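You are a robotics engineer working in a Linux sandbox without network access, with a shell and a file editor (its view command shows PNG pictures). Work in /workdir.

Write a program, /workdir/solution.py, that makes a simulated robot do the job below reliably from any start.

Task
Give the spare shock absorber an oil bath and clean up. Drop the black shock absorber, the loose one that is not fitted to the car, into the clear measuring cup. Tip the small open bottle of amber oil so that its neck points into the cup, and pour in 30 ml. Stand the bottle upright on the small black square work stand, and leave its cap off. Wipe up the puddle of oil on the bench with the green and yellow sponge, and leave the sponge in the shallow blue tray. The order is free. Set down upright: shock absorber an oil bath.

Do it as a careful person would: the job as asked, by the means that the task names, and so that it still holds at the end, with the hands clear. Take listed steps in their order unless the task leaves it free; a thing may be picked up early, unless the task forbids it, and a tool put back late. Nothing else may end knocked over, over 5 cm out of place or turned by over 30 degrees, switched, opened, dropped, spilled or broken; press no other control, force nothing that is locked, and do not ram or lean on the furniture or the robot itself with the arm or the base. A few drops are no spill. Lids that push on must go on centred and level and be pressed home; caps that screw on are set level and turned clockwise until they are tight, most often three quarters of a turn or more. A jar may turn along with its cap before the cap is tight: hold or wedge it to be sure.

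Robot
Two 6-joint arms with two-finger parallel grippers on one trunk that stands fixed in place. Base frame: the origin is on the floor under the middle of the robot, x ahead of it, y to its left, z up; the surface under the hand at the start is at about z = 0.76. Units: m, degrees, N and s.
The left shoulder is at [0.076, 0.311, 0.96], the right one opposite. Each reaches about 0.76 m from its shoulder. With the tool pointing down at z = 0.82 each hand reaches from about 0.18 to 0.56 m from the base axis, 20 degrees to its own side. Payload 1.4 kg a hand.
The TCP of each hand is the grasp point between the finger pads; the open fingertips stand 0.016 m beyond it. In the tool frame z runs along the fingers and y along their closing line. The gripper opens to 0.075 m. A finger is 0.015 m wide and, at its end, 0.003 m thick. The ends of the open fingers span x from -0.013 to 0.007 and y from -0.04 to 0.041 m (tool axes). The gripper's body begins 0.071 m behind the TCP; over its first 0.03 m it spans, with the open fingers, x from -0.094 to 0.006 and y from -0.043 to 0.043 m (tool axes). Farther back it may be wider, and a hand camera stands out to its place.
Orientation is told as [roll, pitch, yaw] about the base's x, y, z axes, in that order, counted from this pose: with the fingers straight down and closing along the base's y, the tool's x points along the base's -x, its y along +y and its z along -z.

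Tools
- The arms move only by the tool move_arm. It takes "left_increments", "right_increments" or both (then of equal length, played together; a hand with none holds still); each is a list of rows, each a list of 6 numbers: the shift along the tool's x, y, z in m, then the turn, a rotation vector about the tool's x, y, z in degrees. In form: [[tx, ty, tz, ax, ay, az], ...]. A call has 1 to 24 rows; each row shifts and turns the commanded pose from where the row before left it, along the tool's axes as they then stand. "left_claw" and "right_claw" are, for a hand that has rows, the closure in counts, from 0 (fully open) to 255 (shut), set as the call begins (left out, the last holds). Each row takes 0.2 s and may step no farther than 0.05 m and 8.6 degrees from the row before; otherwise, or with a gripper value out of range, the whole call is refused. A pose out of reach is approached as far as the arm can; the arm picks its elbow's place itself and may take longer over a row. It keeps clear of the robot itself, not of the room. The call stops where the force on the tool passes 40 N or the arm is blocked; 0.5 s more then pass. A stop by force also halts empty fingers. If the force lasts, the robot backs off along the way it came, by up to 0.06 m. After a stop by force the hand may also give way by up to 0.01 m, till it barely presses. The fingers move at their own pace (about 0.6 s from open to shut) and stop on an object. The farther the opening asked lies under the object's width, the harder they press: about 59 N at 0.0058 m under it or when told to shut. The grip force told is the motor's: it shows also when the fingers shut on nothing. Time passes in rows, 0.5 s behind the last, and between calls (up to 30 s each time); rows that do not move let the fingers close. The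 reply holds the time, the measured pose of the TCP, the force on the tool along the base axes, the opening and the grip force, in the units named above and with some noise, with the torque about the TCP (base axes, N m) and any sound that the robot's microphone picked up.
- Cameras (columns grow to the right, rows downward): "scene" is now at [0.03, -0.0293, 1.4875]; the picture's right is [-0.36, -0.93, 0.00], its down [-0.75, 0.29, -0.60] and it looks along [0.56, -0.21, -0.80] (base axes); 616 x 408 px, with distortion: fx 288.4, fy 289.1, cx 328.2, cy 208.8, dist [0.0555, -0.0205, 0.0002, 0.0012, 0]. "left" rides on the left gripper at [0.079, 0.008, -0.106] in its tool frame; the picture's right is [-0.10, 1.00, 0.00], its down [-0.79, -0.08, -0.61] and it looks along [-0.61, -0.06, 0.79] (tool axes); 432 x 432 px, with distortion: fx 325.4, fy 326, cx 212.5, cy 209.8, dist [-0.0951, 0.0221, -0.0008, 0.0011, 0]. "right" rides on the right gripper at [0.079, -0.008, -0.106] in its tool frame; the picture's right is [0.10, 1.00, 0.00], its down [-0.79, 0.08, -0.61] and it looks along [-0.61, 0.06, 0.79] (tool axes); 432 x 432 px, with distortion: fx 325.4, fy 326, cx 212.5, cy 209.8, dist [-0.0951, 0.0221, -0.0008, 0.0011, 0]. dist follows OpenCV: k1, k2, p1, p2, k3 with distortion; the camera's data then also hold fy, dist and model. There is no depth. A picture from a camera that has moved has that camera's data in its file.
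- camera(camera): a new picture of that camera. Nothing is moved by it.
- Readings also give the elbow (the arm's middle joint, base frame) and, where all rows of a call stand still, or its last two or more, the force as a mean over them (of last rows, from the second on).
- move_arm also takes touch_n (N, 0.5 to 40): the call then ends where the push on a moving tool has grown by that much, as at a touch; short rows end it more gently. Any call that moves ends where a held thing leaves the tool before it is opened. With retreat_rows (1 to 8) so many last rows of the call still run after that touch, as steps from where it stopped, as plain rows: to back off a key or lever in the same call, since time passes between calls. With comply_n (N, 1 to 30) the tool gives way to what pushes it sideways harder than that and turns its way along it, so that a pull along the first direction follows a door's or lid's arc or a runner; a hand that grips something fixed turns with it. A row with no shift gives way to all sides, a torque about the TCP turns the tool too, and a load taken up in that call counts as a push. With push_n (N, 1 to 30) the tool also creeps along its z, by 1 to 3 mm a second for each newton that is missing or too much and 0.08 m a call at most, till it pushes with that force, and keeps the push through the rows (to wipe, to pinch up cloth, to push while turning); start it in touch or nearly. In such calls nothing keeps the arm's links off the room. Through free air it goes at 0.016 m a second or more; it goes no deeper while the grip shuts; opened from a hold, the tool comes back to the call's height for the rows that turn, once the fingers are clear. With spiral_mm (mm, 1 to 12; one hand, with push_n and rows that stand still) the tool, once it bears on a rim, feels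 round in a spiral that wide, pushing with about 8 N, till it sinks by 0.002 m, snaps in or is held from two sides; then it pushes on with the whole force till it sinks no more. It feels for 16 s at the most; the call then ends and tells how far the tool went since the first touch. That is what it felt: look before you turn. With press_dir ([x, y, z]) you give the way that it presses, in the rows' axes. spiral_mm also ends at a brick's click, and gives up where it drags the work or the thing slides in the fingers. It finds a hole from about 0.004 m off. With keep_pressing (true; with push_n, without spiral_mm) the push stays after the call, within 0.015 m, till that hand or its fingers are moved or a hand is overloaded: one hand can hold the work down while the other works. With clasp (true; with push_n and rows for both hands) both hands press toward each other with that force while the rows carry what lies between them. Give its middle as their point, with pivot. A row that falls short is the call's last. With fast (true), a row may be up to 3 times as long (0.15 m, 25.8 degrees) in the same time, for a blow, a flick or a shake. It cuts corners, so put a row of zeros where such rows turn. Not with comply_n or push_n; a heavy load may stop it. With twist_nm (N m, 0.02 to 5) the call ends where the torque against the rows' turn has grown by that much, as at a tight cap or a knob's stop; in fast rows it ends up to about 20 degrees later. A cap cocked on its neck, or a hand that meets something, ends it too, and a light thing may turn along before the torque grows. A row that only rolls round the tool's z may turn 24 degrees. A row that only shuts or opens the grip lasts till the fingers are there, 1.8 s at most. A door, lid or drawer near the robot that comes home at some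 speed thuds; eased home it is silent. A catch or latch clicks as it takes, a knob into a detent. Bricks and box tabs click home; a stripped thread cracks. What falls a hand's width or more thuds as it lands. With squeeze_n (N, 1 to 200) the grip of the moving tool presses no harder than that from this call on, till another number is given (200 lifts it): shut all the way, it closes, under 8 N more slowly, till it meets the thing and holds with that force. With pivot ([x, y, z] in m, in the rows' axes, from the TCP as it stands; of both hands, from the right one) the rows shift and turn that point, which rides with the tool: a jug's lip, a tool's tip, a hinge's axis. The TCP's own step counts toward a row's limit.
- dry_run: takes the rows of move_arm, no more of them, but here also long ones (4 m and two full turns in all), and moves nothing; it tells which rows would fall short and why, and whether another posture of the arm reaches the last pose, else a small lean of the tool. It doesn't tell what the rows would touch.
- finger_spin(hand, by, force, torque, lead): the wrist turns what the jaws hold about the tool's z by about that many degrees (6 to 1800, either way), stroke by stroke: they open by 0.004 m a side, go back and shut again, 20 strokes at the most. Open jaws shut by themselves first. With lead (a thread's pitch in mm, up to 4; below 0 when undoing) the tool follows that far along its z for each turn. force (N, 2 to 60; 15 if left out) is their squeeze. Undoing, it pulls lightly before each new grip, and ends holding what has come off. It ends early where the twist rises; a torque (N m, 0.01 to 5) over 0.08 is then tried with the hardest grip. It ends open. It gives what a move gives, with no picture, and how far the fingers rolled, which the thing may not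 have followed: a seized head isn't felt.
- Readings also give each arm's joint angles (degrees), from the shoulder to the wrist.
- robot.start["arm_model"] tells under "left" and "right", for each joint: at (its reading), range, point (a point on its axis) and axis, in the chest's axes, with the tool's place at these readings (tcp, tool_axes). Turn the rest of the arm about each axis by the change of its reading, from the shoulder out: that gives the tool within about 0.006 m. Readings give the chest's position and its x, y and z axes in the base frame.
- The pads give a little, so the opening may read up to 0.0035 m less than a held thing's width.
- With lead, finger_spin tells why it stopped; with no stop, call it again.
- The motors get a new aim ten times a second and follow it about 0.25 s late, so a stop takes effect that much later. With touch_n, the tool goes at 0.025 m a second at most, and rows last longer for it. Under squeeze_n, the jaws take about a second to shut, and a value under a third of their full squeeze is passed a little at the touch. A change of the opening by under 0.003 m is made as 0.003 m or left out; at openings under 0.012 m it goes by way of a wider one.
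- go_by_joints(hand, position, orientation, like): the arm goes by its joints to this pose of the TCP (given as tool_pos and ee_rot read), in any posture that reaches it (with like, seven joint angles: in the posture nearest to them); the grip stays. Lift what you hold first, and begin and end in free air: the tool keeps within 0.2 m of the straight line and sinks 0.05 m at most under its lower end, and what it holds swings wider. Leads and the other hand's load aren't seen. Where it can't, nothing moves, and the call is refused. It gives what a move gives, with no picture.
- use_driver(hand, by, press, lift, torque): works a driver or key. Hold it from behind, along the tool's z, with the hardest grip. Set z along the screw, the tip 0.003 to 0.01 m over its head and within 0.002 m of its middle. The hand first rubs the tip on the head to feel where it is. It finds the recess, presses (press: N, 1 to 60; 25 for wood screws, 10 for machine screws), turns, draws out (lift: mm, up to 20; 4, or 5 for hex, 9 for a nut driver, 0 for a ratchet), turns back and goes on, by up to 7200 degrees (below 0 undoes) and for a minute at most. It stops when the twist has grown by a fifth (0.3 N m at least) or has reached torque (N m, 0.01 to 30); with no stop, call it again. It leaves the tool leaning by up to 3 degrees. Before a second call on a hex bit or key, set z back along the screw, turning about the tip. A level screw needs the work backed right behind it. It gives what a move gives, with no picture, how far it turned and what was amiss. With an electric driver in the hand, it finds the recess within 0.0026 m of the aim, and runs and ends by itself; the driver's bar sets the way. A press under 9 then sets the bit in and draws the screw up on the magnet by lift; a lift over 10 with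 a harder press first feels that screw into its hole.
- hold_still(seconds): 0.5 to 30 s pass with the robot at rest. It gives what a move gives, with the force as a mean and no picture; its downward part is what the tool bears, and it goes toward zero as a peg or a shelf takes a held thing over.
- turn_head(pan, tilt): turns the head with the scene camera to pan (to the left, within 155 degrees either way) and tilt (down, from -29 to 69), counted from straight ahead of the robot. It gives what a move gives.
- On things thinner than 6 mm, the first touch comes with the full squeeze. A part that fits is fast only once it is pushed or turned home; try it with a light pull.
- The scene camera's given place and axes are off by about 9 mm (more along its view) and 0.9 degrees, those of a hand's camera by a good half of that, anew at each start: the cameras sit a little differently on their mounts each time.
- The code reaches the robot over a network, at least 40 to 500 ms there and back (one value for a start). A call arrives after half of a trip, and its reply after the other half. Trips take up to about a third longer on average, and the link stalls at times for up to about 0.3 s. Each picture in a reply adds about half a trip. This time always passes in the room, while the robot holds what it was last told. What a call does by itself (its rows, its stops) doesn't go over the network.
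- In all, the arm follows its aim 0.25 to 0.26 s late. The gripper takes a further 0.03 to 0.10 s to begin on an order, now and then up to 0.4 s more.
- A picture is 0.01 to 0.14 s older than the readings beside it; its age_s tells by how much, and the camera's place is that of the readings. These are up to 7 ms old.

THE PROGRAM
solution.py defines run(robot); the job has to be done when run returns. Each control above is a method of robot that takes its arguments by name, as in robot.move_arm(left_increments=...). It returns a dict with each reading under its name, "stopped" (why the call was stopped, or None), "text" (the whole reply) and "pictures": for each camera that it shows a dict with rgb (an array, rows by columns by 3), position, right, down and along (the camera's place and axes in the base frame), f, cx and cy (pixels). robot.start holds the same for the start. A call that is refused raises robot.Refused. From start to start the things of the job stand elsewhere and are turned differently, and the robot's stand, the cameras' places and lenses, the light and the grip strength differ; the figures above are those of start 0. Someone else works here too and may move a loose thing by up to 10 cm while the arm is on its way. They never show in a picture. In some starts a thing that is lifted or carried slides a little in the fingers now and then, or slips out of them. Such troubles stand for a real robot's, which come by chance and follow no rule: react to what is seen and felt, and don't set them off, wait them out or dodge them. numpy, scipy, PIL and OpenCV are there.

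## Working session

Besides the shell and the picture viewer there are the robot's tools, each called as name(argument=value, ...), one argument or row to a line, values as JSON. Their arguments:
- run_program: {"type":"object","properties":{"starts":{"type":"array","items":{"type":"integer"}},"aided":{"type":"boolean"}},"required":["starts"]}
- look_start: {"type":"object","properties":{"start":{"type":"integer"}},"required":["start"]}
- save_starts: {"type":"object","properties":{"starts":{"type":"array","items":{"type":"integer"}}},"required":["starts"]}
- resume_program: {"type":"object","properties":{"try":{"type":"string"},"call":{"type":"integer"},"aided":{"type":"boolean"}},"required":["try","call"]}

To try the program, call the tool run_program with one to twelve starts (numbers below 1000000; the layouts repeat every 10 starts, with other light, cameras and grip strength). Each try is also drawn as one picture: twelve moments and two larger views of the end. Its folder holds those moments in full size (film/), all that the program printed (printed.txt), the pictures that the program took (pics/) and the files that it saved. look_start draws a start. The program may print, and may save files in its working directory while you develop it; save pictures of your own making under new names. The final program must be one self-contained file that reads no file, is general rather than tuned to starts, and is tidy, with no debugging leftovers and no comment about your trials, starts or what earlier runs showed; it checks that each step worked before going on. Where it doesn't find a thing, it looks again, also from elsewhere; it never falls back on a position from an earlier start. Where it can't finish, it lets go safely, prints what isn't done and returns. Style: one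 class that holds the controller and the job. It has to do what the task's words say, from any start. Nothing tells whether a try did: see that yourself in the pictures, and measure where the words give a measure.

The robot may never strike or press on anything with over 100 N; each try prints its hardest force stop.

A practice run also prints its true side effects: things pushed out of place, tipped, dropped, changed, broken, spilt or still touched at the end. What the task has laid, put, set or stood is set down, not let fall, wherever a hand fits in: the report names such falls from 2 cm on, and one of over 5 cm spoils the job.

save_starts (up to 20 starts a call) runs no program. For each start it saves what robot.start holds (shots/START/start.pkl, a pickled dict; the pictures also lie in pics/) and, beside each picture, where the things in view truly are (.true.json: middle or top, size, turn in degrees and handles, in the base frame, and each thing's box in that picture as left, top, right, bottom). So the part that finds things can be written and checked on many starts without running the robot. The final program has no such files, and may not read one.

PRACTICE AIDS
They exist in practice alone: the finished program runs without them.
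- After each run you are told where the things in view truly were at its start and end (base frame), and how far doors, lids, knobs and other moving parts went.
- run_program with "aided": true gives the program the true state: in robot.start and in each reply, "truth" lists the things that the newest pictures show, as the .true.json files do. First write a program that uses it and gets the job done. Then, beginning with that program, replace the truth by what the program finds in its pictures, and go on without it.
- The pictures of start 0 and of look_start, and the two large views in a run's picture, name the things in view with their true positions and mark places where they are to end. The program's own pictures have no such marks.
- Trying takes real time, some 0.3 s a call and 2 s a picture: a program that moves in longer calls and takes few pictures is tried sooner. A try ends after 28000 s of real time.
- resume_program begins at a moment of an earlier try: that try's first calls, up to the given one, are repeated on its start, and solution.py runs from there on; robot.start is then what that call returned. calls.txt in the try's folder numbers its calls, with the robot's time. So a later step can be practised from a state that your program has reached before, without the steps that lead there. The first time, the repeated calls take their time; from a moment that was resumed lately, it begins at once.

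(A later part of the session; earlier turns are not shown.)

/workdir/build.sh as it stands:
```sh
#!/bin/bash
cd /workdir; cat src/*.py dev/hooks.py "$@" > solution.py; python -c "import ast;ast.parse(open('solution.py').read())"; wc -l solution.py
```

run_program(
  starts=[180,181,182,183,184,185,186,187,188,189],
  aided=false,
)

```text
start 180: the program ran to its end; ended at 239 s after 142 calls; force stops 0; side effects: none; picture: runs/031_start180/film.png
truly, at the start (base frame, m): shock absorber middle [0.368, 0.114, 0.768], turned 28.0 degrees; measuring cup middle [0.504, 0.145, 0.79], turned 62.0 degrees; shock oil bottle middle [0.584, -0.058, 0.814], turned -125.0 degrees; car work stand top [0.62, 0.1, 0.81], turned 180.0 degrees; sponge middle [0.422, -0.133, 0.776]; parts tray middle [0.564, -0.188, 0.77], turned 76.0 degrees; car work stand middle [0.62, 0.1, 0.785], turned -90.0 degrees
truly, at the end (base frame, m): shock absorber middle [0.514, 0.141, 0.794], turned -167.0 degrees; measuring cup middle [0.505, 0.145, 0.79], turned 62.0 degrees; shock oil bottle middle [0.617, 0.1, 0.864], turned -80.0 degrees; car work stand top [0.62, 0.1, 0.81], turned 180.0 degrees; sponge middle [0.563, -0.196, 0.78]; parts tray middle [0.561, -0.196, 0.77], turned 76.0 degrees
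truly, parts that move: front left car wheel turns from 0 (shut) to 360 (open) degrees: -0 at the start, -0 to -0 on the way, -0 at the end; front suspension arm turns from 0 (shut) to 6 (open) degrees: -0 at the start, -0 to -0 on the way, -0 at the end; front suspension arm turns from 0 (shut) to 6 (open) degrees: -0 at the start, -0 to -0 on the way, -0 at the end; front right car wheel turns from 0 (shut) to 360 (open) degrees: -0 at the start, -0 to -0 on the way, -0 at the end; right steering hub turns from -18 (shut) to 18 (open) degrees: -0 at the start, -0 to -0 on the way, -0 at the end; left steering hub turns from -18 (shut) to 18 (open) degrees: -0 at the start, -0 to -0 on the way, -0 at the end; kitchen scale tare button slides from 0 (shut) to 2 (open) mm: -0 at the start, -0 to -0 on the way, -0 at the end; charger mode dial turns from 0 (shut) to 120 (open) degrees: 0 at the start, 0 to 0 on the way, 0 at the end
The cup was last measured at 29.5 ml of oil.

start 181: the program ran to its end; ended at 280 s after 169 calls; force stops 0; side effects: none; picture: runs/031_start181/film.png
truly, at the start (base frame, m): shock absorber middle [0.545, 0.268, 0.768], turned -149.0 degrees; measuring cup middle [0.442, 0.188, 0.79], turned 85.0 degrees; shock oil bottle middle [0.62, 0.008, 0.814], turned 174.0 degrees; car work stand top [0.67, 0.15, 0.81], turned -180.0 degrees; sponge middle [0.434, -0.069, 0.776]; parts tray middle [0.593, -0.101, 0.77], turned -51.0 degrees; motor wire middle [0.701, -0.362, 0.762], turned -80.0 degrees; motor wire middle [0.736, -0.362, 0.762], turned -90.0 degrees; solder reel middle [0.715, -0.456, 0.772], turned -90.0 degrees; battery pack middle [0.705, -0.12, 0.771], turned -94.0 degrees; electric motor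 middle [0.805, -0.33, 0.787], turned -90.0 degrees; electric motor middle [0.805, -0.27, 0.787], turned -90.0 degrees; battery pack middle [0.775, -0.11, 0.771], turned -87.0 degrees
truly, at the end (base frame, m): shock absorber middle [0.453, 0.184, 0.794], turned -168.0 degrees; measuring cup middle [0.442, 0.188, 0.79], turned 85.0 degrees; shock oil bottle middle [0.669, 0.147, 0.864], turned -174.0 degrees; car work stand top [0.67, 0.15, 0.81], turned -180.0 degrees; sponge middle [0.584, -0.099, 0.78]; parts tray middle [0.582, -0.1, 0.77], turned -52.0 degrees
truly, parts that move: front left car wheel turns from 0 (shut) to 360 (open) degrees: -0 at the start, -0 to -0 on the way, -0 at the end; front suspension arm turns from 0 (shut) to 6 (open) degrees: -0 at the start, -0 to -0 on the way, -0 at the end; front suspension arm turns from 0 (shut) to 6 (open) degrees: -0 at the start, -0 to -0 on the way, -0 at the end; front right car wheel turns from 0 (shut) to 360 (open) degrees: -0 at the start, -0 to -0 on the way, -0 at the end; right steering hub turns from -18 (shut) to 18 (open) degrees: -0 at the start, -0 to -0 on the way, -0 at the end; left steering hub turns from -18 (shut) to 18 (open) degrees: -0 at the start, -0 to -0 on the way, -0 at the end; charger mode dial turns from 0 (shut) to 120 (open) degrees: 0 at the start, 0 to 0 on the way, 0 at the end; front suspension arm turns from 0 (shut) to 6 (open) degrees: -0 at the start, -0 to -0 on the way, -0 at the end
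The cup was last measured at 29.8 ml of oil.

start 182: the program ran to its end; ended at 258 s after 152 calls; force stops 0; side effects: none; picture: runs/031_start182/film.png
truly, at the start (base frame, m): shock absorber middle [0.506, 0.197, 0.768], turned -7.0 degrees; measuring cup middle [0.558, 0.275, 0.79], turned 0.0 degrees; shock oil bottle middle [0.575, -0.028, 0.814], turned 178.0 degrees; car work stand top [0.67, 0.1, 0.81], turned 180.0 degrees; sponge middle [0.421, -0.134, 0.776]; parts tray middle [0.549, -0.167, 0.77], turned -51.0 degrees
truly, at the end (base frame, m): shock absorber middle [0.567, 0.275, 0.793], turned 22.0 degrees; measuring cup middle [0.557, 0.275, 0.79], turned -1.0 degrees; shock oil bottle middle [0.668, 0.096, 0.864], turned -165.0 degrees; car work stand top [0.67, 0.1, 0.81], turned 180.0 degrees; sponge middle [0.546, -0.159, 0.78]; parts tray middle [0.545, -0.16, 0.77], turned -51.0 degrees
truly, parts that move: front left car wheel turns from 0 (shut) to 360 (open) degrees: -0 at the start, -0 to -0 on the way, -0 at the end; front suspension arm turns from 0 (shut) to 6 (open) degrees: -0 at the start, -0 to -0 on the way, -0 at the end; front suspension arm turns from 0 (shut) to 6 (open) degrees: -0 at the start, -0 to -0 on the way, -0 at the end; front right car wheel turns from 0 (shut) to 360 (open) degrees: -0 at the start, -0 to -0 on the way, -0 at the end; right steering hub turns from -18 (shut) to 18 (open) degrees: -0 at the start, -0 to -0 on the way, -0 at the end; kitchen scale tare button slides from 0 (shut) to 2 (open) mm: -0 at the start, -0 to -0 on the way, -0 at the end; left steering hub turns from -18 (shut) to 18 (open) degrees: -0 at the start, -0 to -0 on the way, -0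 at the end; motor shaft turns from 0 (shut) to 360 (open) degrees: 0 at the start, 0 to 0 on the way, 0 at the end
The cup was last measured at 29.1 ml of oil.

start 183: the program ran to its end; ended at 292 s after 154 calls; force stops 0; side effects: none; picture: runs/031_start183/film.png
truly, at the start (base frame, m): shock absorber middle [0.381, 0.145, 0.768], turned 108.0 degrees; measuring cup middle [0.497, 0.216, 0.79], turned -168.0 degrees; shock oil bottle middle [0.521, 0.111, 0.814], turned -24.0 degrees; car work stand top [0.62, 0.1, 0.81], turned 180.0 degrees; sponge middle [0.428, -0.181, 0.776]; parts tray middle [0.555, -0.15, 0.77], turned -167.0 degrees; battery pack middle [0.655, -0.17, 0.771], turned -94.0 degrees; motor wire middle [0.686, -0.412, 0.762], turned -90.0 degrees; solder reel middle [0.665, -0.506, 0.772], turned -90.0 degrees; electric motor middle [0.755, -0.32, 0.787], turned -90.0 degrees; battery pack middle [0.725, -0.16, 0.771], turned -87.0 degrees; electric motor middle [0.755, -0.38, 0.787], turned -90.0 degrees; oil bottle cap middle [0.66, -0.02, 0.768], turned -90.0 degrees; car work stand middle [0.62, 0.1, 0.785], turned -90.0 degrees; charger mode dial middle [0.831, -0.235, 0.81], turned to 0.0 degrees (shut 0.0, open 120.0)
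truly, at the end (base frame, m): shock absorber middle [0.498, 0.218, 0.788], turned -4.0 degrees; measuring cup middle [0.495, 0.217, 0.79], turned -168.0 degrees; shock oil bottle middle [0.619, 0.101, 0.864], turned -65.0 degrees; car work stand top [0.62, 0.1, 0.81], turned -180.0 degrees; sponge middle [0.55, -0.149, 0.781]; parts tray middle [0.549, -0.149, 0.77], turned -168.0 degrees
truly, parts that move: charger mode dial turns from 0 (shut) to 120 (open) degrees: 0 at the start, 0 to 0 on the way, 0 at the end; front left car wheel turns from 0 (shut) to 360 (open) degrees: -0 at the start, -0 to -0 on the way, -0 at the end; front suspension arm turns from 0 (shut) to 6 (open) degrees: -0 at the start, -0 to -0 on the way, -0 at the end; front suspension arm turns from 0 (shut) to 6 (open) degrees: -0 at the start, -0 to -0 on the way, -0 at the end; front right car wheel turns from 0 (shut) to 360 (open) degrees: -0 at the start, -0 to -0 on the way, -0 at the end; left steering hub turns from -18 (shut) to 18 (open) degrees: -0 at the start, -0 to -0 on the way, -0 at the end; right steering hub turns from -18 (shut) to 18 (open) degrees: -0 at the start, -0 to -0 on the way, -0 at the end; kitchen scale tare button slides from 0 (shut) to 2 (open) mm: -0 at the start, -0 to -0 on the way, -0 at the end
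The cup was last measured at 29.3 ml of oil.

start 184: the program ran to its end; ended at 288 s after 155 calls; force stops 0; side effects: none; picture: runs/031_start184/film.png
truly, at the start (base frame, m): shock absorber middle [0.467, 0.166, 0.768], turned 20.0 degrees; measuring cup middle [0.585, 0.138, 0.79], turned -154.0 degrees; shock oil bottle middle [0.64, -0.057, 0.814], turned -15.0 degrees; car work stand top [0.72, 0.05, 0.81], turned 180.0 degrees; sponge middle [0.466, -0.14, 0.776]; parts tray middle [0.621, -0.187, 0.77], turned 110.0 degrees
truly, at the end (base frame, m): shock absorber middle [0.597, 0.143, 0.794], turned -151.0 degrees; measuring cup middle [0.586, 0.141, 0.79], turned -147.0 degrees; shock oil bottle middle [0.705, 0.053, 0.864], turned 14.0 degrees; car work stand top [0.72, 0.05, 0.81], turned 180.0 degrees; sponge middle [0.622, -0.2, 0.78]; parts tray middle [0.62, -0.201, 0.77], turned 112.0 degrees
truly, parts that move: front left car wheel turns from 0 (shut) to 360 (open) degrees: -0 at the start, -0 to -0 on the way, -0 at the end; left steering hub turns from -18 (shut) to 18 (open) degrees: -0 at the start, -0 to -0 on the way, -0 at the end; front suspension arm turns from 0 (shut) to 6 (open) degrees: -0 at the start, -0 to -0 on the way, -0 at the end; front suspension arm turns from 0 (shut) to 6 (open) degrees: -0 at the start, -0 to -0 on the way, -0 at the end; right steering hub turns from -18 (shut) to 18 (open) degrees: -0 at the start, -0 to -0 on the way, -0 at the end; front right car wheel turns from 0 (shut) to 360 (open) degrees: -0 at the start, -0 to -0 on the way, -0 at the end; kitchen scale tare button slides from 0 (shut) to 2 (open) mm: -0 at the start, -0 to -0 on the way,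 -0 at the end; charger mode dial turns from 0 (shut) to 120 (open) degrees: 0 at the start, 0 to 0 on the way, 0 at the end
The cup was last measured at 30.8 ml of oil.

start 185: the program ran to its end; ended at 255 s after 144 calls; force stops 0; side effects: none; picture: runs/031_start185/film.png
truly, at the start (base frame, m): shock absorber middle [0.473, 0.273, 0.768], turned -126.0 degrees; measuring cup middle [0.614, 0.314, 0.79], turned 127.0 degrees; shock oil bottle middle [0.655, 0.027, 0.814], turned -92.0 degrees; car work stand top [0.72, 0.15, 0.81], turned 180.0 degrees; sponge middle [0.547, -0.027, 0.776]; parts tray middle [0.632, -0.148, 0.77], turned 164.0 degrees; solder reel middle [0.765, -0.456, 0.772], turned -90.0 degrees; battery pack middle [0.755, -0.12, 0.771], turned -94.0 degrees
truly, at the end (base frame, m): shock absorber middle [0.625, 0.316, 0.794], turned 16.0 degrees; measuring cup middle [0.613, 0.315, 0.79], turned 127.0 degrees; shock oil bottle middle [0.72, 0.15, 0.864], turned -80.0 degrees; car work stand top [0.72, 0.15, 0.81], turned -180.0 degrees; sponge middle [0.632, -0.137, 0.78]; parts tray middle [0.631, -0.139, 0.77], turned 162.0 degrees
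truly, parts that move: front left car wheel turns from 0 (shut) to 360 (open) degrees: -0 at the start, -0 to -0 on the way, -0 at the end; front suspension arm turns from 0 (shut) to 6 (open) degrees: -0 at the start, -0 to -0 on the way, -0 at the end; front suspension arm turns from 0 (shut) to 6 (open) degrees: -0 at the start, -0 to -0 on the way, -0 at the end; front right car wheel turns from 0 (shut) to 360 (open) degrees: -0 at the start, -0 to -0 on the way, -0 at the end; right steering hub turns from -18 (shut) to 18 (open) degrees: -0 at the start, -0 to -0 on the way, -0 at the end; left steering hub turns from -18 (shut) to 18 (open) degrees: -0 at the start, -0 to -0 on the way, -0 at the end; charger mode dial turns from 0 (shut) to 120 (open) degrees: 0 at the start, 0 to 0 on the way, 0 at the end; front suspension arm turns from 0 (shut) to 6 (open) degrees: -0 at the start, -0 to -0 on the way, -0 at the end
The cup was last measured at 29.9 ml of oil.

start 186: the program ran to its end; ended at 319 s after 159 calls; force stops 0; side effects: none; picture: runs/031_start186/film.png
truly, at the start (base frame, m): shock absorber middle [0.466, 0.08, 0.768], turned -9.0 degrees; measuring cup middle [0.569, 0.163, 0.79], turned 62.0 degrees; shock oil bottle middle [0.652, -0.041, 0.814], turned 143.0 degrees; car work stand top [0.72, 0.05, 0.81], turned 180.0 degrees; sponge middle [0.482, -0.202, 0.776]; parts tray middle [0.653, -0.199, 0.77], turned 38.0 degrees
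truly, at the end (base frame, m): shock absorber middle [0.569, 0.166, 0.788], turned 121.0 degrees; measuring cup middle [0.57, 0.163, 0.79], turned 62.0 degrees; shock oil bottle middle [0.718, 0.05, 0.864], turned 162.0 degrees; car work stand top [0.72, 0.05, 0.81], turned 180.0 degrees; sponge middle [0.649, -0.205, 0.78]; parts tray middle [0.648, -0.203, 0.77], turned 40.0 degrees
truly, parts that move: front left car wheel turns from 0 (shut) to 360 (open) degrees: -0 at the start, -0 to -0 on the way, -0 at the end; front suspension arm turns from 0 (shut) to 6 (open) degrees: -0 at the start, -0 to -0 on the way, -0 at the end; front suspension arm turns from 0 (shut) to 6 (open) degrees: -0 at the start, -0 to -0 on the way, -0 at the end; front right car wheel turns from 0 (shut) to 360 (open) degrees: -0 at the start, -0 to -0 on the way, -0 at the end; right steering hub turns from -18 (shut) to 18 (open) degrees: -0 at the start, -0 to -0 on the way, -0 at the end; kitchen scale tare button slides from 0 (shut) to 2 (open) mm: -0 at the start, -0 to -0 on the way, -0 at the end; left steering hub turns from -18 (shut) to 18 (open) degrees: -0 at the start, -0 to -0 on the way, -0 at the end; charger mode dial turns from 0 (shut) to 120 (open) degrees: 0 at the start, 0 to 0 on the way, 0 at the end
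The cup was last measured at 29.8 ml of oil.

start 187: the program ran to its end; ended at 284 s after 166 calls; force stops 0; side effects: none; picture: runs/031_start187/film.png
truly, at the start (base frame, m): shock absorber middle [0.379, 0.201, 0.768], turned 53.0 degrees; measuring cup middle [0.49, 0.159, 0.79], turned -122.0 degrees; shock oil bottle middle [0.508, -0.114, 0.814], turned -109.0 degrees; car work stand top [0.62, 0.1, 0.81], turned 180.0 degrees; sponge middle [0.389, -0.087, 0.776]; parts tray middle [0.458, -0.22, 0.77], turned -108.0 degrees
truly, at the end (base frame, m): shock absorber middle [0.504, 0.155, 0.794], turned -172.0 degrees; measuring cup middle [0.491, 0.159, 0.79], turned -123.0 degrees; shock oil bottle middle [0.617, 0.097, 0.864], turned -54.0 degrees; car work stand top [0.62, 0.1, 0.81], turned 180.0 degrees; sponge middle [0.455, -0.229, 0.78]; parts tray middle [0.455, -0.229, 0.77], turned -109.0 degrees
truly, parts that move: front left car wheel turns from 0 (shut) to 360 (open) degrees: -0 at the start, -0 to -0 on the way, -0 at the end; front suspension arm turns from 0 (shut) to 6 (open) degrees: -0 at the start, -0 to -0 on the way, -0 at the end; front suspension arm turns from 0 (shut) to 6 (open) degrees: -0 at the start, -0 to -0 on the way, -0 at the end; front right car wheel turns from 0 (shut) to 360 (open) degrees: -0 at the start, -0 to -0 on the way, -0 at the end; right steering hub turns from -18 (shut) to 18 (open) degrees: -0 at the start, -0 to -0 on the way, -0 at the end; left steering hub turns from -18 (shut) to 18 (open) degrees: -0 at the start, -0 to -0 on the way, -0 at the end; charger mode dial turns from 0 (shut) to 120 (open) degrees: 0 at the start, 0 to 0 on the way,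 0 at the end; motor shaft turns from 0 (shut) to 360 (open) degrees: 0 at the start, 0 to 0 on the way, 0 at the end
bathe_shock: the shock is not where it was expected
The cup was last measured at 29.8 ml of oil.

start 188: the program ran to its end; ended at 255 s after 142 calls; force stops 0; side effects: none; picture: runs/031_start188/film.png
truly, at the start (base frame, m): shock absorber middle [0.387, 0.299, 0.768], turned -100.0 degrees; measuring cup middle [0.494, 0.248, 0.79], turned -74.0 degrees; shock oil bottle middle [0.565, 0.025, 0.814], turned -147.0 degrees; car work stand top [0.62, 0.15, 0.81], turned 180.0 degrees; sponge middle [0.436, -0.04, 0.776]; parts tray middle [0.52, -0.2, 0.77], turned -157.0 degrees; motor wire middle [0.651, -0.362, 0.762], turned -80.0 degrees; battery pack middle [0.655, -0.12, 0.771], turned -94.0 degrees; electric motor middle [0.755, -0.33, 0.787], turned -90.0 degrees; electric motor middle [0.755, -0.27, 0.787], turned -90.0 degrees; battery pack middle [0.725, -0.11, 0.771], turned -87.0 degrees; car work stand middle [0.62, 0.15, 0.785], turned -90.0 degrees; soldering iron middle [0.75, -0.488, 0.794], turned -90.0 degrees; white-rimmed spare wheel middle [0.66, -0.63, 0.774], turned -90.0 degrees; oil bottle cap middle [0.66, 0.03, 0.768], turned -90.0 degrees
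truly, at the end (base frame, m): shock absorber middle [0.505, 0.25, 0.793], turned 21.0 degrees; measuring cup middle [0.495, 0.248, 0.79], turned -74.0 degrees; shock oil bottle middle [0.617, 0.151, 0.864], turned -114.0 degrees; car work stand top [0.62, 0.15, 0.81], turned 180.0 degrees; sponge middle [0.513, -0.201, 0.78]; parts tray middle [0.513, -0.2, 0.77], turned -158.0 degrees
truly, parts that move: front left car wheel turns from 0 (shut) to 360 (open) degrees: -0 at the start, -0 to -0 on the way, -0 at the end; front suspension arm turns from 0 (shut) to 6 (open) degrees: -0 at the start, -0 to -0 on the way, -0 at the end; front suspension arm turns from 0 (shut) to 6 (open) degrees: -0 at the start, -0 to -0 on the way, -0 at the end; front right car wheel turns from 0 (shut) to 360 (open) degrees: -0 at the start, -0 to -0 on the way, -0 at the end; right steering hub turns from -18 (shut) to 18 (open) degrees: -0 at the start, -0 to -0 on the way, -0 at the end; left steering hub turns from -18 (shut) to 18 (open) degrees: -0 at the start, -0 to -0 on the way, -0 at the end; charger mode dial turns from 0 (shut) to 120 (open) degrees: 0 at the start, 0 to 0 on the way, 0 at the end; charger start key slides from 0 (shut) to 2 (open) mm: -0 at the start, -0 to -0 on the way, -0 at the end
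The cup was last measured at 29.5 ml of oil.

start 189: the program ran to its end; ended at 391 s after 189 calls; force stops 0; side effects: none; picture: runs/031_start189/film.png
truly, at the start (base frame, m): shock absorber middle [0.436, 0.103, 0.768], turned -36.0 degrees; measuring cup middle [0.537, 0.173, 0.79], turned 72.0 degrees; shock oil bottle middle [0.635, -0.054, 0.814], turned -162.0 degrees; car work stand top [0.67, 0.05, 0.81], turned 180.0 degrees; sponge middle [0.426, -0.165, 0.776]; parts tray middle [0.592, -0.305, 0.77], turned 67.0 degrees
truly, at the end (base frame, m): shock absorber middle [0.553, 0.173, 0.794], turned 25.0 degrees; measuring cup middle [0.541, 0.171, 0.79], turned 85.0 degrees; shock oil bottle middle [0.657, 0.055, 0.864], turned -157.0 degrees; car work stand top [0.67, 0.05, 0.81], turned 180.0 degrees; sponge middle [0.591, -0.312, 0.78]; parts tray middle [0.59, -0.311, 0.77], turned 67.0 degrees
truly, parts that move: front left car wheel turns from 0 (shut) to 360 (open) degrees: -0 at the start, -0 to -0 on the way, -0 at the end; front suspension arm turns from 0 (shut) to 6 (open) degrees: -0 at the start, -0 to -0 on the way, -0 at the end; front suspension arm turns from 0 (shut) to 6 (open) degrees: -0 at the start, -0 to -0 on the way, -0 at the end; right steering hub turns from -18 (shut) to 18 (open) degrees: -0 at the start, -0 to -0 on the way, -0 at the end; front right car wheel turns from 0 (shut) to 360 (open) degrees: -0 at the start, -0 to -0 on the way, -0 at the end; left steering hub turns from -18 (shut) to 18 (open) degrees: -0 at the start, -0 to -0 on the way, -0 at the end; charger mode dial turns from 0 (shut) to 120 (open) degrees: 0 at the start, 0 to 0 on the way, 0 at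 the end; front suspension arm turns from 0 (shut) to 6 (open) degrees: -0 at the start, -0 to -0 on the way, -0 at the end
pour: the bottle slipped from the fingers
pour: the bottle slipped from the fingers
The cup was last measured at 29.8 ml of oil.
```

```bash
cd /workdir; cat tmp/tile28.py; ls runs/031_start183/pics | grep png | tail -14; ls runs/031_start186/pics | grep png | tail -14; ls runs/031_start183/film; tail -22 runs/031_start183/calls.txt | cut -c1-150
```

```text
import glob, cv2, numpy as np
rows=[]
tiles=[]
for s in range(150,160):
    sc=sorted(glob.glob(f'runs/028_start{s}/pics/*_scene.png'))
    a=cv2.imread(sc[1]); b=cv2.imread(sc[-1])
    def crop(i,t):
        c=cv2.resize(i[130:280,190:430],None,fx=1.6,fy=1.6,interpolation=cv2.INTER_CUBIC)
        cv2.putText(c,t,(4,16),0,0.55,(0,0,255),2); return c
    tiles.append(np.hstack([crop(a,f'{s} before'),crop(b,f'{s} after')]))
img=np.vstack([np.hstack(tiles[i:i+2]) for i in range(0,10,2)])
cv2.imwrite('tmp/tile28.png',img); print(img.shape)
123_left.png
125_right.png
130_left.png
136_left.png
145_left.png
150_scene.png
152_left.png
155_left.png
161_left.png
163_left.png
167_left.png
169_left.png
179_left.png
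183_scene.png
131_left.png
140_left.png
144_scene.png
146_left.png
149_left.png
154_left.png
162_left.png
165_left.png
170_left.png
172_left.png
175_left.png
178_left.png
185_left.png
190_scene.png
00_0s.png
01_16s.png
02_46s.png
03_73s.png
04_88s.png
05_106s.png
06_131s.png
07_156s.png
08_187s.png
09_224s.png
10_263s.png
11_292s.png
133 254.5 s move_arm
134 254.9 s camera
135 260.8 s move_arm
136 261.2 s camera
137 263.5 s move_arm
138 264.7 s move_arm
139 265.0 s camera
140 267.8 s move_arm
141 268.1 s camera
142 270.1 s move_arm
143 271.3 s move_arm
144 272.6 s move_arm
145 274.5 s move_arm
146 276.1 s move_arm
147 278.9 s move_arm
148 280.4 s move_arm
149 283.6 s move_arm
150 283.9 s camera
151 286.2 s move_arm
152 289.9 s move_arm
153 291.2 s turn_head
154 291.5 s camera
```

```bash
cd /workdir; sed -e 's/range(150,160)/range(180,190)/; s/028_start/031_start/; s/tile28/tile31/' tmp/tile28.py > tmp/tile31.py; python3 tmp/tile31.py; python3 - <<'E'
import cv2,numpy as np
rows=[]
for s,fs in ((183,(161,163,167,169,179)),(186,(170,172,175,178,185))):
    rows.append(np.hstack([cv2.resize(cv2.imread(f'runs/031_start{s}/pics/{f}_left.png'),None,fx=.88,fy=.88,interpolation=cv2.INTER_AREA) for f in fs]))
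cv2.imwrite('tmp/a.png',np.vstack(rows))
E
```

```text
(1200, 1536, 3)
```

View /workdir/tmp/tile31.png

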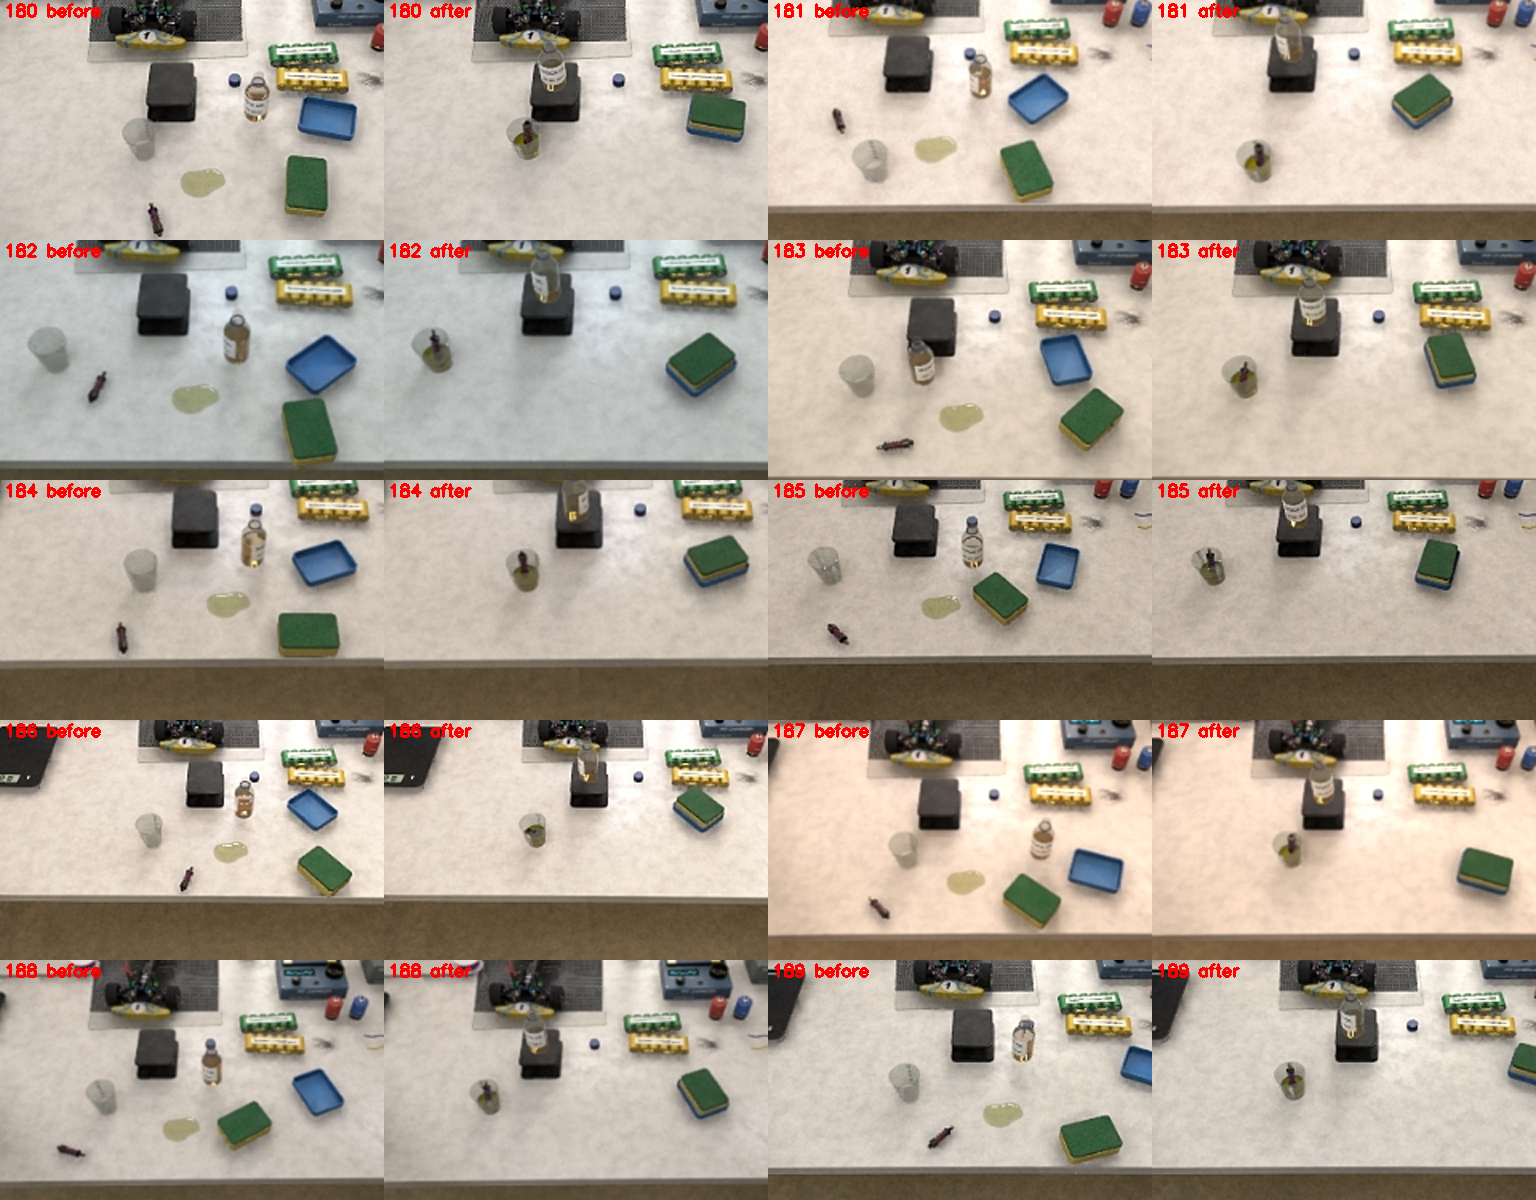

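View /workdir/tmp/a.png

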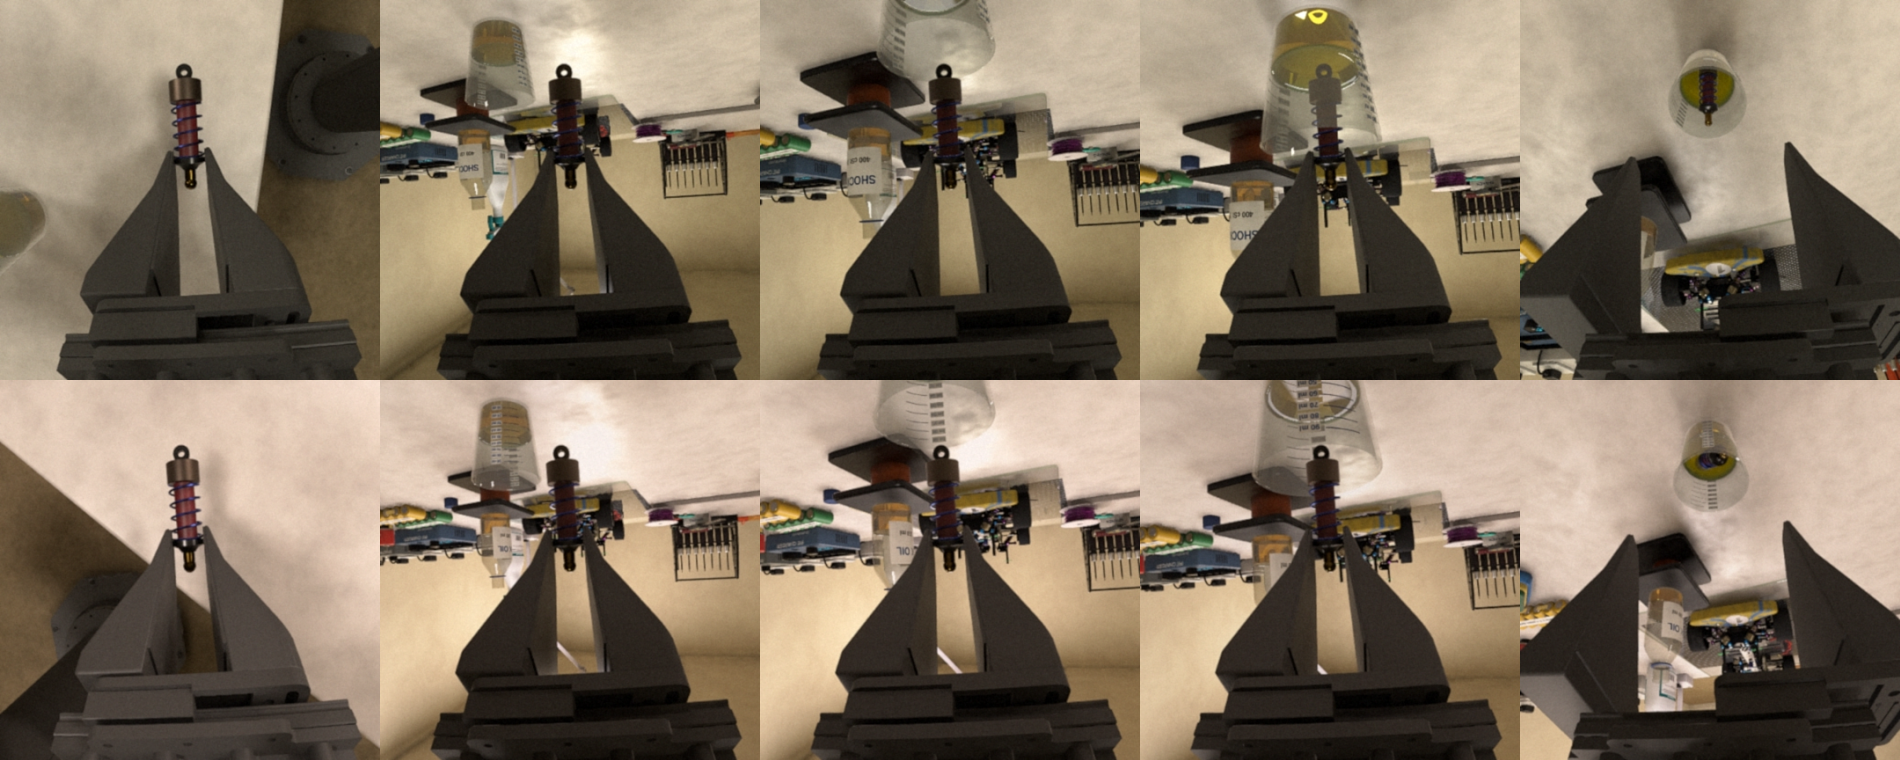

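```bash
cd /workdir; ./build.sh; cat dev/hooks.py | head -70; cat tmp/shk.py; cat tmp/f4.py | head -40
```

```text
1536 solution.py


import pickle, time, traceback
np.set_printoptions(precision=4,suppress=True,linewidth=200)
NAMES={'shock':'shock absorber','cup':'measuring cup','bottle':'shock oil bottle','stand':'car work stand','sponge':'sponge','tray':'parts tray'}
def P(*a):
    with open('out.txt','a') as f: print(*a,file=f)
class Spy:
    def __init__(s,robot): s.r=robot; s.start=robot.start; s.Refused=robot.Refused; s.truth={}; s.take(robot.start); s.pics=[]
    def take(s,r):
        for t in r.get('truth',[]) or []: s.truth[t['name']]=dict(t,t=r.get('t'))
        return r
    def camera(s,camera):
        r=s.take(s.r.camera(camera=camera)); s.pics.append(dict(r['pictures'][camera],camera=camera)); return r
    def __getattr__(s,n): return lambda **k: s.take(getattr(s.r,n)(**k))
class Dev(OilBath):
    def __init__(s,robot):
        s.log=[]; s.info={}; super().__init__(Spy(robot))
    def slim(s): return {a:b for a,b in s.reading.items() if a not in('pictures','text','arm_model','truth')}
    def snap(s): return pickle.loads(pickle.dumps(dict(state=s.state,cov=s.cov.astype(np.float64),anchor=s.anchor,holder=s.holder,reading=s.slim(),posture=s.posture,white=s.white,truth=s.robot.truth,done=s.done,support=s.support,misses=s.misses,puddle=s.puddle,poured=s.poured)))
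    def err(s,name):
        t=s.robot.truth.get(NAMES.get(name))
        if not t or name not in s.anchor: return ''
        c={'shock':.008,'cup':.03,'bottle':.054,'stand':.05,'sponge':.016,'tray':.01}[name]; T=s.pose(name)
        c=.025 if name=='stand' and t.get('centre') else c; e=(place(T@along(Z,c))-(t.get('centre') or t['top']))*1000; o='e(%.0f %.0f %.0f)'%tuple(e)
        if name in('tray','shock') and name not in s.holder: o+=' y%.0f'%((heading(T[:3,0])-t['yaw']+90)%180-90)
        if name=='bottle' and name in s.holder: o+=' t%.0f/%s'%(s.tilt(),t.get('tilt'))
        return o
    def shoot(s,camera):
        sn=s.snap(); sh=super().shoot(camera); sh['i']=len(s.robot.pics)-1; s.log.append(('shoot',sh['i'],sn)); P(f"#{sh['i']} {camera} t={s.reading['t']}"); return sh
    def see(s,shot,name,stray=0.02,least=0.4,leeway=1.0):
        s.info={}; ok=super().see(shot,name,stray,least,leeway); s.log.append(('see',shot['i'],name,stray,least,ok))
        if s.info or least<.5: P('    ',name,'ok' if ok else 'NO',' '.join(f'{k}{v:.2f}' for k,v in s.info.items()),s.err(name))
        return ok
    def assume(s,name,pose,holder=None,size=1.0):
        if size!=1.0: s.log.append(('assume',name,pose,holder,size,s.slim()))
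        super().assume(name,pose,holder,size)
    def search(s,shot,name,within):
        keep=dict(s.anchor),dict(s.support),s.state.copy(),s.cov.copy(); ok=super().search(shot,name,within); t=s.robot.truth.get(NAMES[name])
        if t:
            c=t.get('centre') or t['top']
            if not ok or length(s.spot(name)[:2]-c[:2])>.045: P('  SEARCH WRONG',name,ok,c)
        return ok
    def note(s,k,*a):
        if k=='see': s.info.update(q=a[4],s=a[5])
        elif k=='unmoved': s.info['u']=a[0]
        elif k=='search': P('  search',a[0],a[1][0],next((g for g in a[1] if length(g[1]-a[1][0][1])>.03),None))
        elif k=='sent':
            s.log.append(('sent',a[0],a[1],s.slim(),s.load(a[0]),dict(s.robot.truth)))
            if s.reading['stopped']: P('  STOPPED',s.reading['stopped'][:90],s.opening(a[0]),s.reading[a[0]+'_grip_force'])
            for k,v in s.reading.items():
                if 'leant' in k or 'out of reach' in k or 'sound' in k or 'heard' in k: P('  REMARK',k,v)
        elif k in('grasping','releasing'):
            t=s.robot.truth.get(NAMES[a[0]],{}); side=ARM[a[0]]; P(' ',k,a[0],s.err(a[0]),t.get('centre'),t.get('tilt'),'tool',place(s.tool(side)),'open',s.opening(side),s.reading[side+'_contact_force'])
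        else: P(' ',k,*[np.round(x,4) if not isinstance(x,str) else x for x in a])
    def attempt(s,step,*a):
        def wrapped(*a):
            P('==',step.__name__,*a,s.reading['t'])
            try: step(*a)
            except Exception as e: P('  TROUBLE',repr(e)); raise
        wrapped.__name__=step.__name__
        return super().attempt(wrapped,*a)
def run(robot):
    job=JOB(robot)
    try: job.run()
    except Exception: P(traceback.format_exc()); print(traceback.format_exc()[-600:])
    P('end',job.reading['t'],job.offsets('left'),job.offsets('right'))
    pickle.dump(dict(start=robot.start,log=job.log,pics=job.robot.pics),open('log.pkl','wb'))
AID=True
JOB=Dev
"""shk.py RUNPREFIX... : shock centre (mm, from the cup's foot) before release, after, at the end; cup nudge"""
import pickle,sys,glob,numpy as np
np.set_printoptions(precision=1,suppress=True)
for pre in sys.argv[1:]:
  for d in sorted(glob.glob(f'/workdir/runs/{pre}*')):
    try: L=pickle.load(open(d+'/log.pkl','rb'))
    except Exception: continue
    seq=[e for e in L['log'] if e[0]=='sent' and e[1]=='left']
    held=[i for i,e in enumerate(seq) if e[4]=='shock']
    if not held: continue
    out=[]; k=held[-1]
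    for e in (seq[k],seq[min(k+1,len(seq)-1)],seq[-1]):
        s,c=e[5]['shock absorber'],e[5]['measuring cup']
        out.append('%s t%s top%.0f'%((1000*(np.array(s['centre'])-c['centre']+[0,0,.03])).round().astype(int),s.get('tilt'),1000*(s['foot_top_z'][1]-.76)))
    c0=np.array(seq[max(k-5,0)][5]['measuring cup']['centre'])
    nud=max(1000*np.linalg.norm(np.array(e[5]['measuring cup']['centre'])-c0) for e in seq[k-5:]); ct=max(e[5]['measuring cup']['tilt'] for e in seq[k-5:])
    print(d.split('/')[-1],' | '.join(out),'cup nudge %.0f tilt %d'%(nud,ct),'regrasps',open(d+'/out.txt').read().count('  rest '))
from off import *
for pre in sys.argv[1:]:
  for d in sorted(glob.glob(f'/workdir/runs/{pre}*')):
    try: L=pickle.load(open(d+'/log.pkl','rb'))
    except Exception: continue
    j=OilBath(types.SimpleNamespace(start=L['start'])); j.note=lambda *a:None
    log=L['log']; ia=[i for i,e in enumerate(log) if e[0]=='assume' and e[1]=='shock' and e[3]=='left']
    if not ia: continue
    shots=[e[2] for e in log[ia[-1]:] if e[0]=='shoot']
    first=shots[0]; after=[s for s in shots if 'shock' in s['holder']][-1]
    last=[e for e in log[ia[-1]:] if e[0]=='sent' and e[4]=='shock'][-1]
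    r=[]
    for sn in (first,after):
        for k in('state','cov','anchor','holder','reading','posture','support'): setattr(j,k,sn[k])
        g=j.grasp_of('shock'); j.state=after['state']; j.reading=last[3]
        T=j.tool('left')@np.linalg.inv(g); t=last[5]['shock absorber']; 
        ec=j.spot('cup')+.03*Z-last[5]['measuring cup']['centre']
        e=about(Z,-heading(j.tool('left')[:3,2]))[:3,:3]@(place(T@along(Z,.008))-t['centre']-ec)
        r.append('dtilt %3.0f e %s'%(np.degrees(np.arccos(T[2,2]))-t['tilt'],np.array2string((1000*e).round().astype(int),formatter={'int':lambda x:'%3d'%x})))
    print(d.split('/')[-1],'rigid',r[0],'| fitted',r[1])
```

run_program(
  starts=[183,186],
  aided=true,
)

```text
start 183: the program ran to its end; ended at 293 s after 156 calls; force stops 0; side effects: none; picture: runs/032_start183/film.png
truly, at the start (base frame, m): shock absorber middle [0.381, 0.145, 0.768], turned 108.0 degrees; measuring cup middle [0.497, 0.216, 0.79], turned -168.0 degrees; shock oil bottle middle [0.521, 0.111, 0.814], turned -24.0 degrees; car work stand top [0.62, 0.1, 0.81], turned 180.0 degrees; sponge middle [0.428, -0.181, 0.776]; parts tray middle [0.555, -0.15, 0.77], turned -167.0 degrees; battery pack middle [0.655, -0.17, 0.771], turned -94.0 degrees; motor wire middle [0.686, -0.412, 0.762], turned -90.0 degrees; solder reel middle [0.665, -0.506, 0.772], turned -90.0 degrees; electric motor middle [0.755, -0.32, 0.787], turned -90.0 degrees; battery pack middle [0.725, -0.16, 0.771], turned -87.0 degrees; electric motor middle [0.755, -0.38, 0.787], turned -90.0 degrees; oil bottle cap middle [0.66, -0.02, 0.768], turned -90.0 degrees; car work stand middle [0.62, 0.1, 0.785], turned -90.0 degrees; charger mode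 dial middle [0.831, -0.235, 0.81], turned to 0.0 degrees (shut 0.0, open 120.0)
truly, at the end (base frame, m): shock absorber middle [0.499, 0.218, 0.788], turned -3.0 degrees; measuring cup middle [0.495, 0.217, 0.79], turned -165.0 degrees; shock oil bottle middle [0.619, 0.101, 0.864], turned -64.0 degrees; car work stand top [0.62, 0.1, 0.81], turned -180.0 degrees; sponge middle [0.548, -0.148, 0.781]; parts tray middle [0.549, -0.149, 0.77], turned -169.0 degrees
truly, parts that move: charger mode dial turns from 0 (shut) to 120 (open) degrees: 0 at the start, 0 to 0 on the way, 0 at the end; front left car wheel turns from 0 (shut) to 360 (open) degrees: -0 at the start, -0 to -0 on the way, -0 at the end; front suspension arm turns from 0 (shut) to 6 (open) degrees: -0 at the start, -0 to -0 on the way, -0 at the end; front suspension arm turns from 0 (shut) to 6 (open) degrees: -0 at the start, -0 to -0 on the way, -0 at the end; front right car wheel turns from 0 (shut) to 360 (open) degrees: -0 at the start, -0 to -0 on the way, -0 at the end; left steering hub turns from -18 (shut) to 18 (open) degrees: -0 at the start, -0 to -0 on the way, -0 at the end; right steering hub turns from -18 (shut) to 18 (open) degrees: -0 at the start, -0 to -0 on the way, -0 at the end; kitchen scale tare button slides from 0 (shut) to 2 (open) mm: -0 at the start, -0 to -0 on the way, -0 at the end
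The cup was last measured at 29.6 ml of oil.

start 186: the program ran to its end; ended at 322 s after 163 calls; force stops 0; side effects: none; picture: runs/032_start186/film.png
truly, at the start (base frame, m): shock absorber middle [0.466, 0.08, 0.768], turned -9.0 degrees; measuring cup middle [0.569, 0.163, 0.79], turned 62.0 degrees; shock oil bottle middle [0.652, -0.041, 0.814], turned 143.0 degrees; car work stand top [0.72, 0.05, 0.81], turned 180.0 degrees; sponge middle [0.482, -0.202, 0.776]; parts tray middle [0.653, -0.199, 0.77], turned 38.0 degrees
truly, at the end (base frame, m): shock absorber middle [0.58, 0.159, 0.794], turned -159.0 degrees; measuring cup middle [0.568, 0.163, 0.79], turned 62.0 degrees; shock oil bottle middle [0.718, 0.047, 0.864], turned 163.0 degrees; car work stand top [0.72, 0.05, 0.81], turned 180.0 degrees; sponge middle [0.65, -0.204, 0.78]; parts tray middle [0.649, -0.203, 0.77], turned 40.0 degrees
truly, parts that move: front left car wheel turns from 0 (shut) to 360 (open) degrees: -0 at the start, -0 to -0 on the way, -0 at the end; front suspension arm turns from 0 (shut) to 6 (open) degrees: -0 at the start, -0 to -0 on the way, -0 at the end; front suspension arm turns from 0 (shut) to 6 (open) degrees: -0 at the start, -0 to -0 on the way, -0 at the end; front right car wheel turns from 0 (shut) to 360 (open) degrees: -0 at the start, -0 to -0 on the way, -0 at the end; right steering hub turns from -18 (shut) to 18 (open) degrees: -0 at the start, -0 to -0 on the way, -0 at the end; kitchen scale tare button slides from 0 (shut) to 2 (open) mm: -0 at the start, -0 to -0 on the way, -0 at the end; left steering hub turns from -18 (shut) to 18 (open) degrees: -0 at the start, -0 to -0 on the way, -0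 at the end; charger mode dial turns from 0 (shut) to 120 (open) degrees: 0 at the start, 0 to 0 on the way, 0 at the end
The cup was last measured at 29.8 ml of oil.
```

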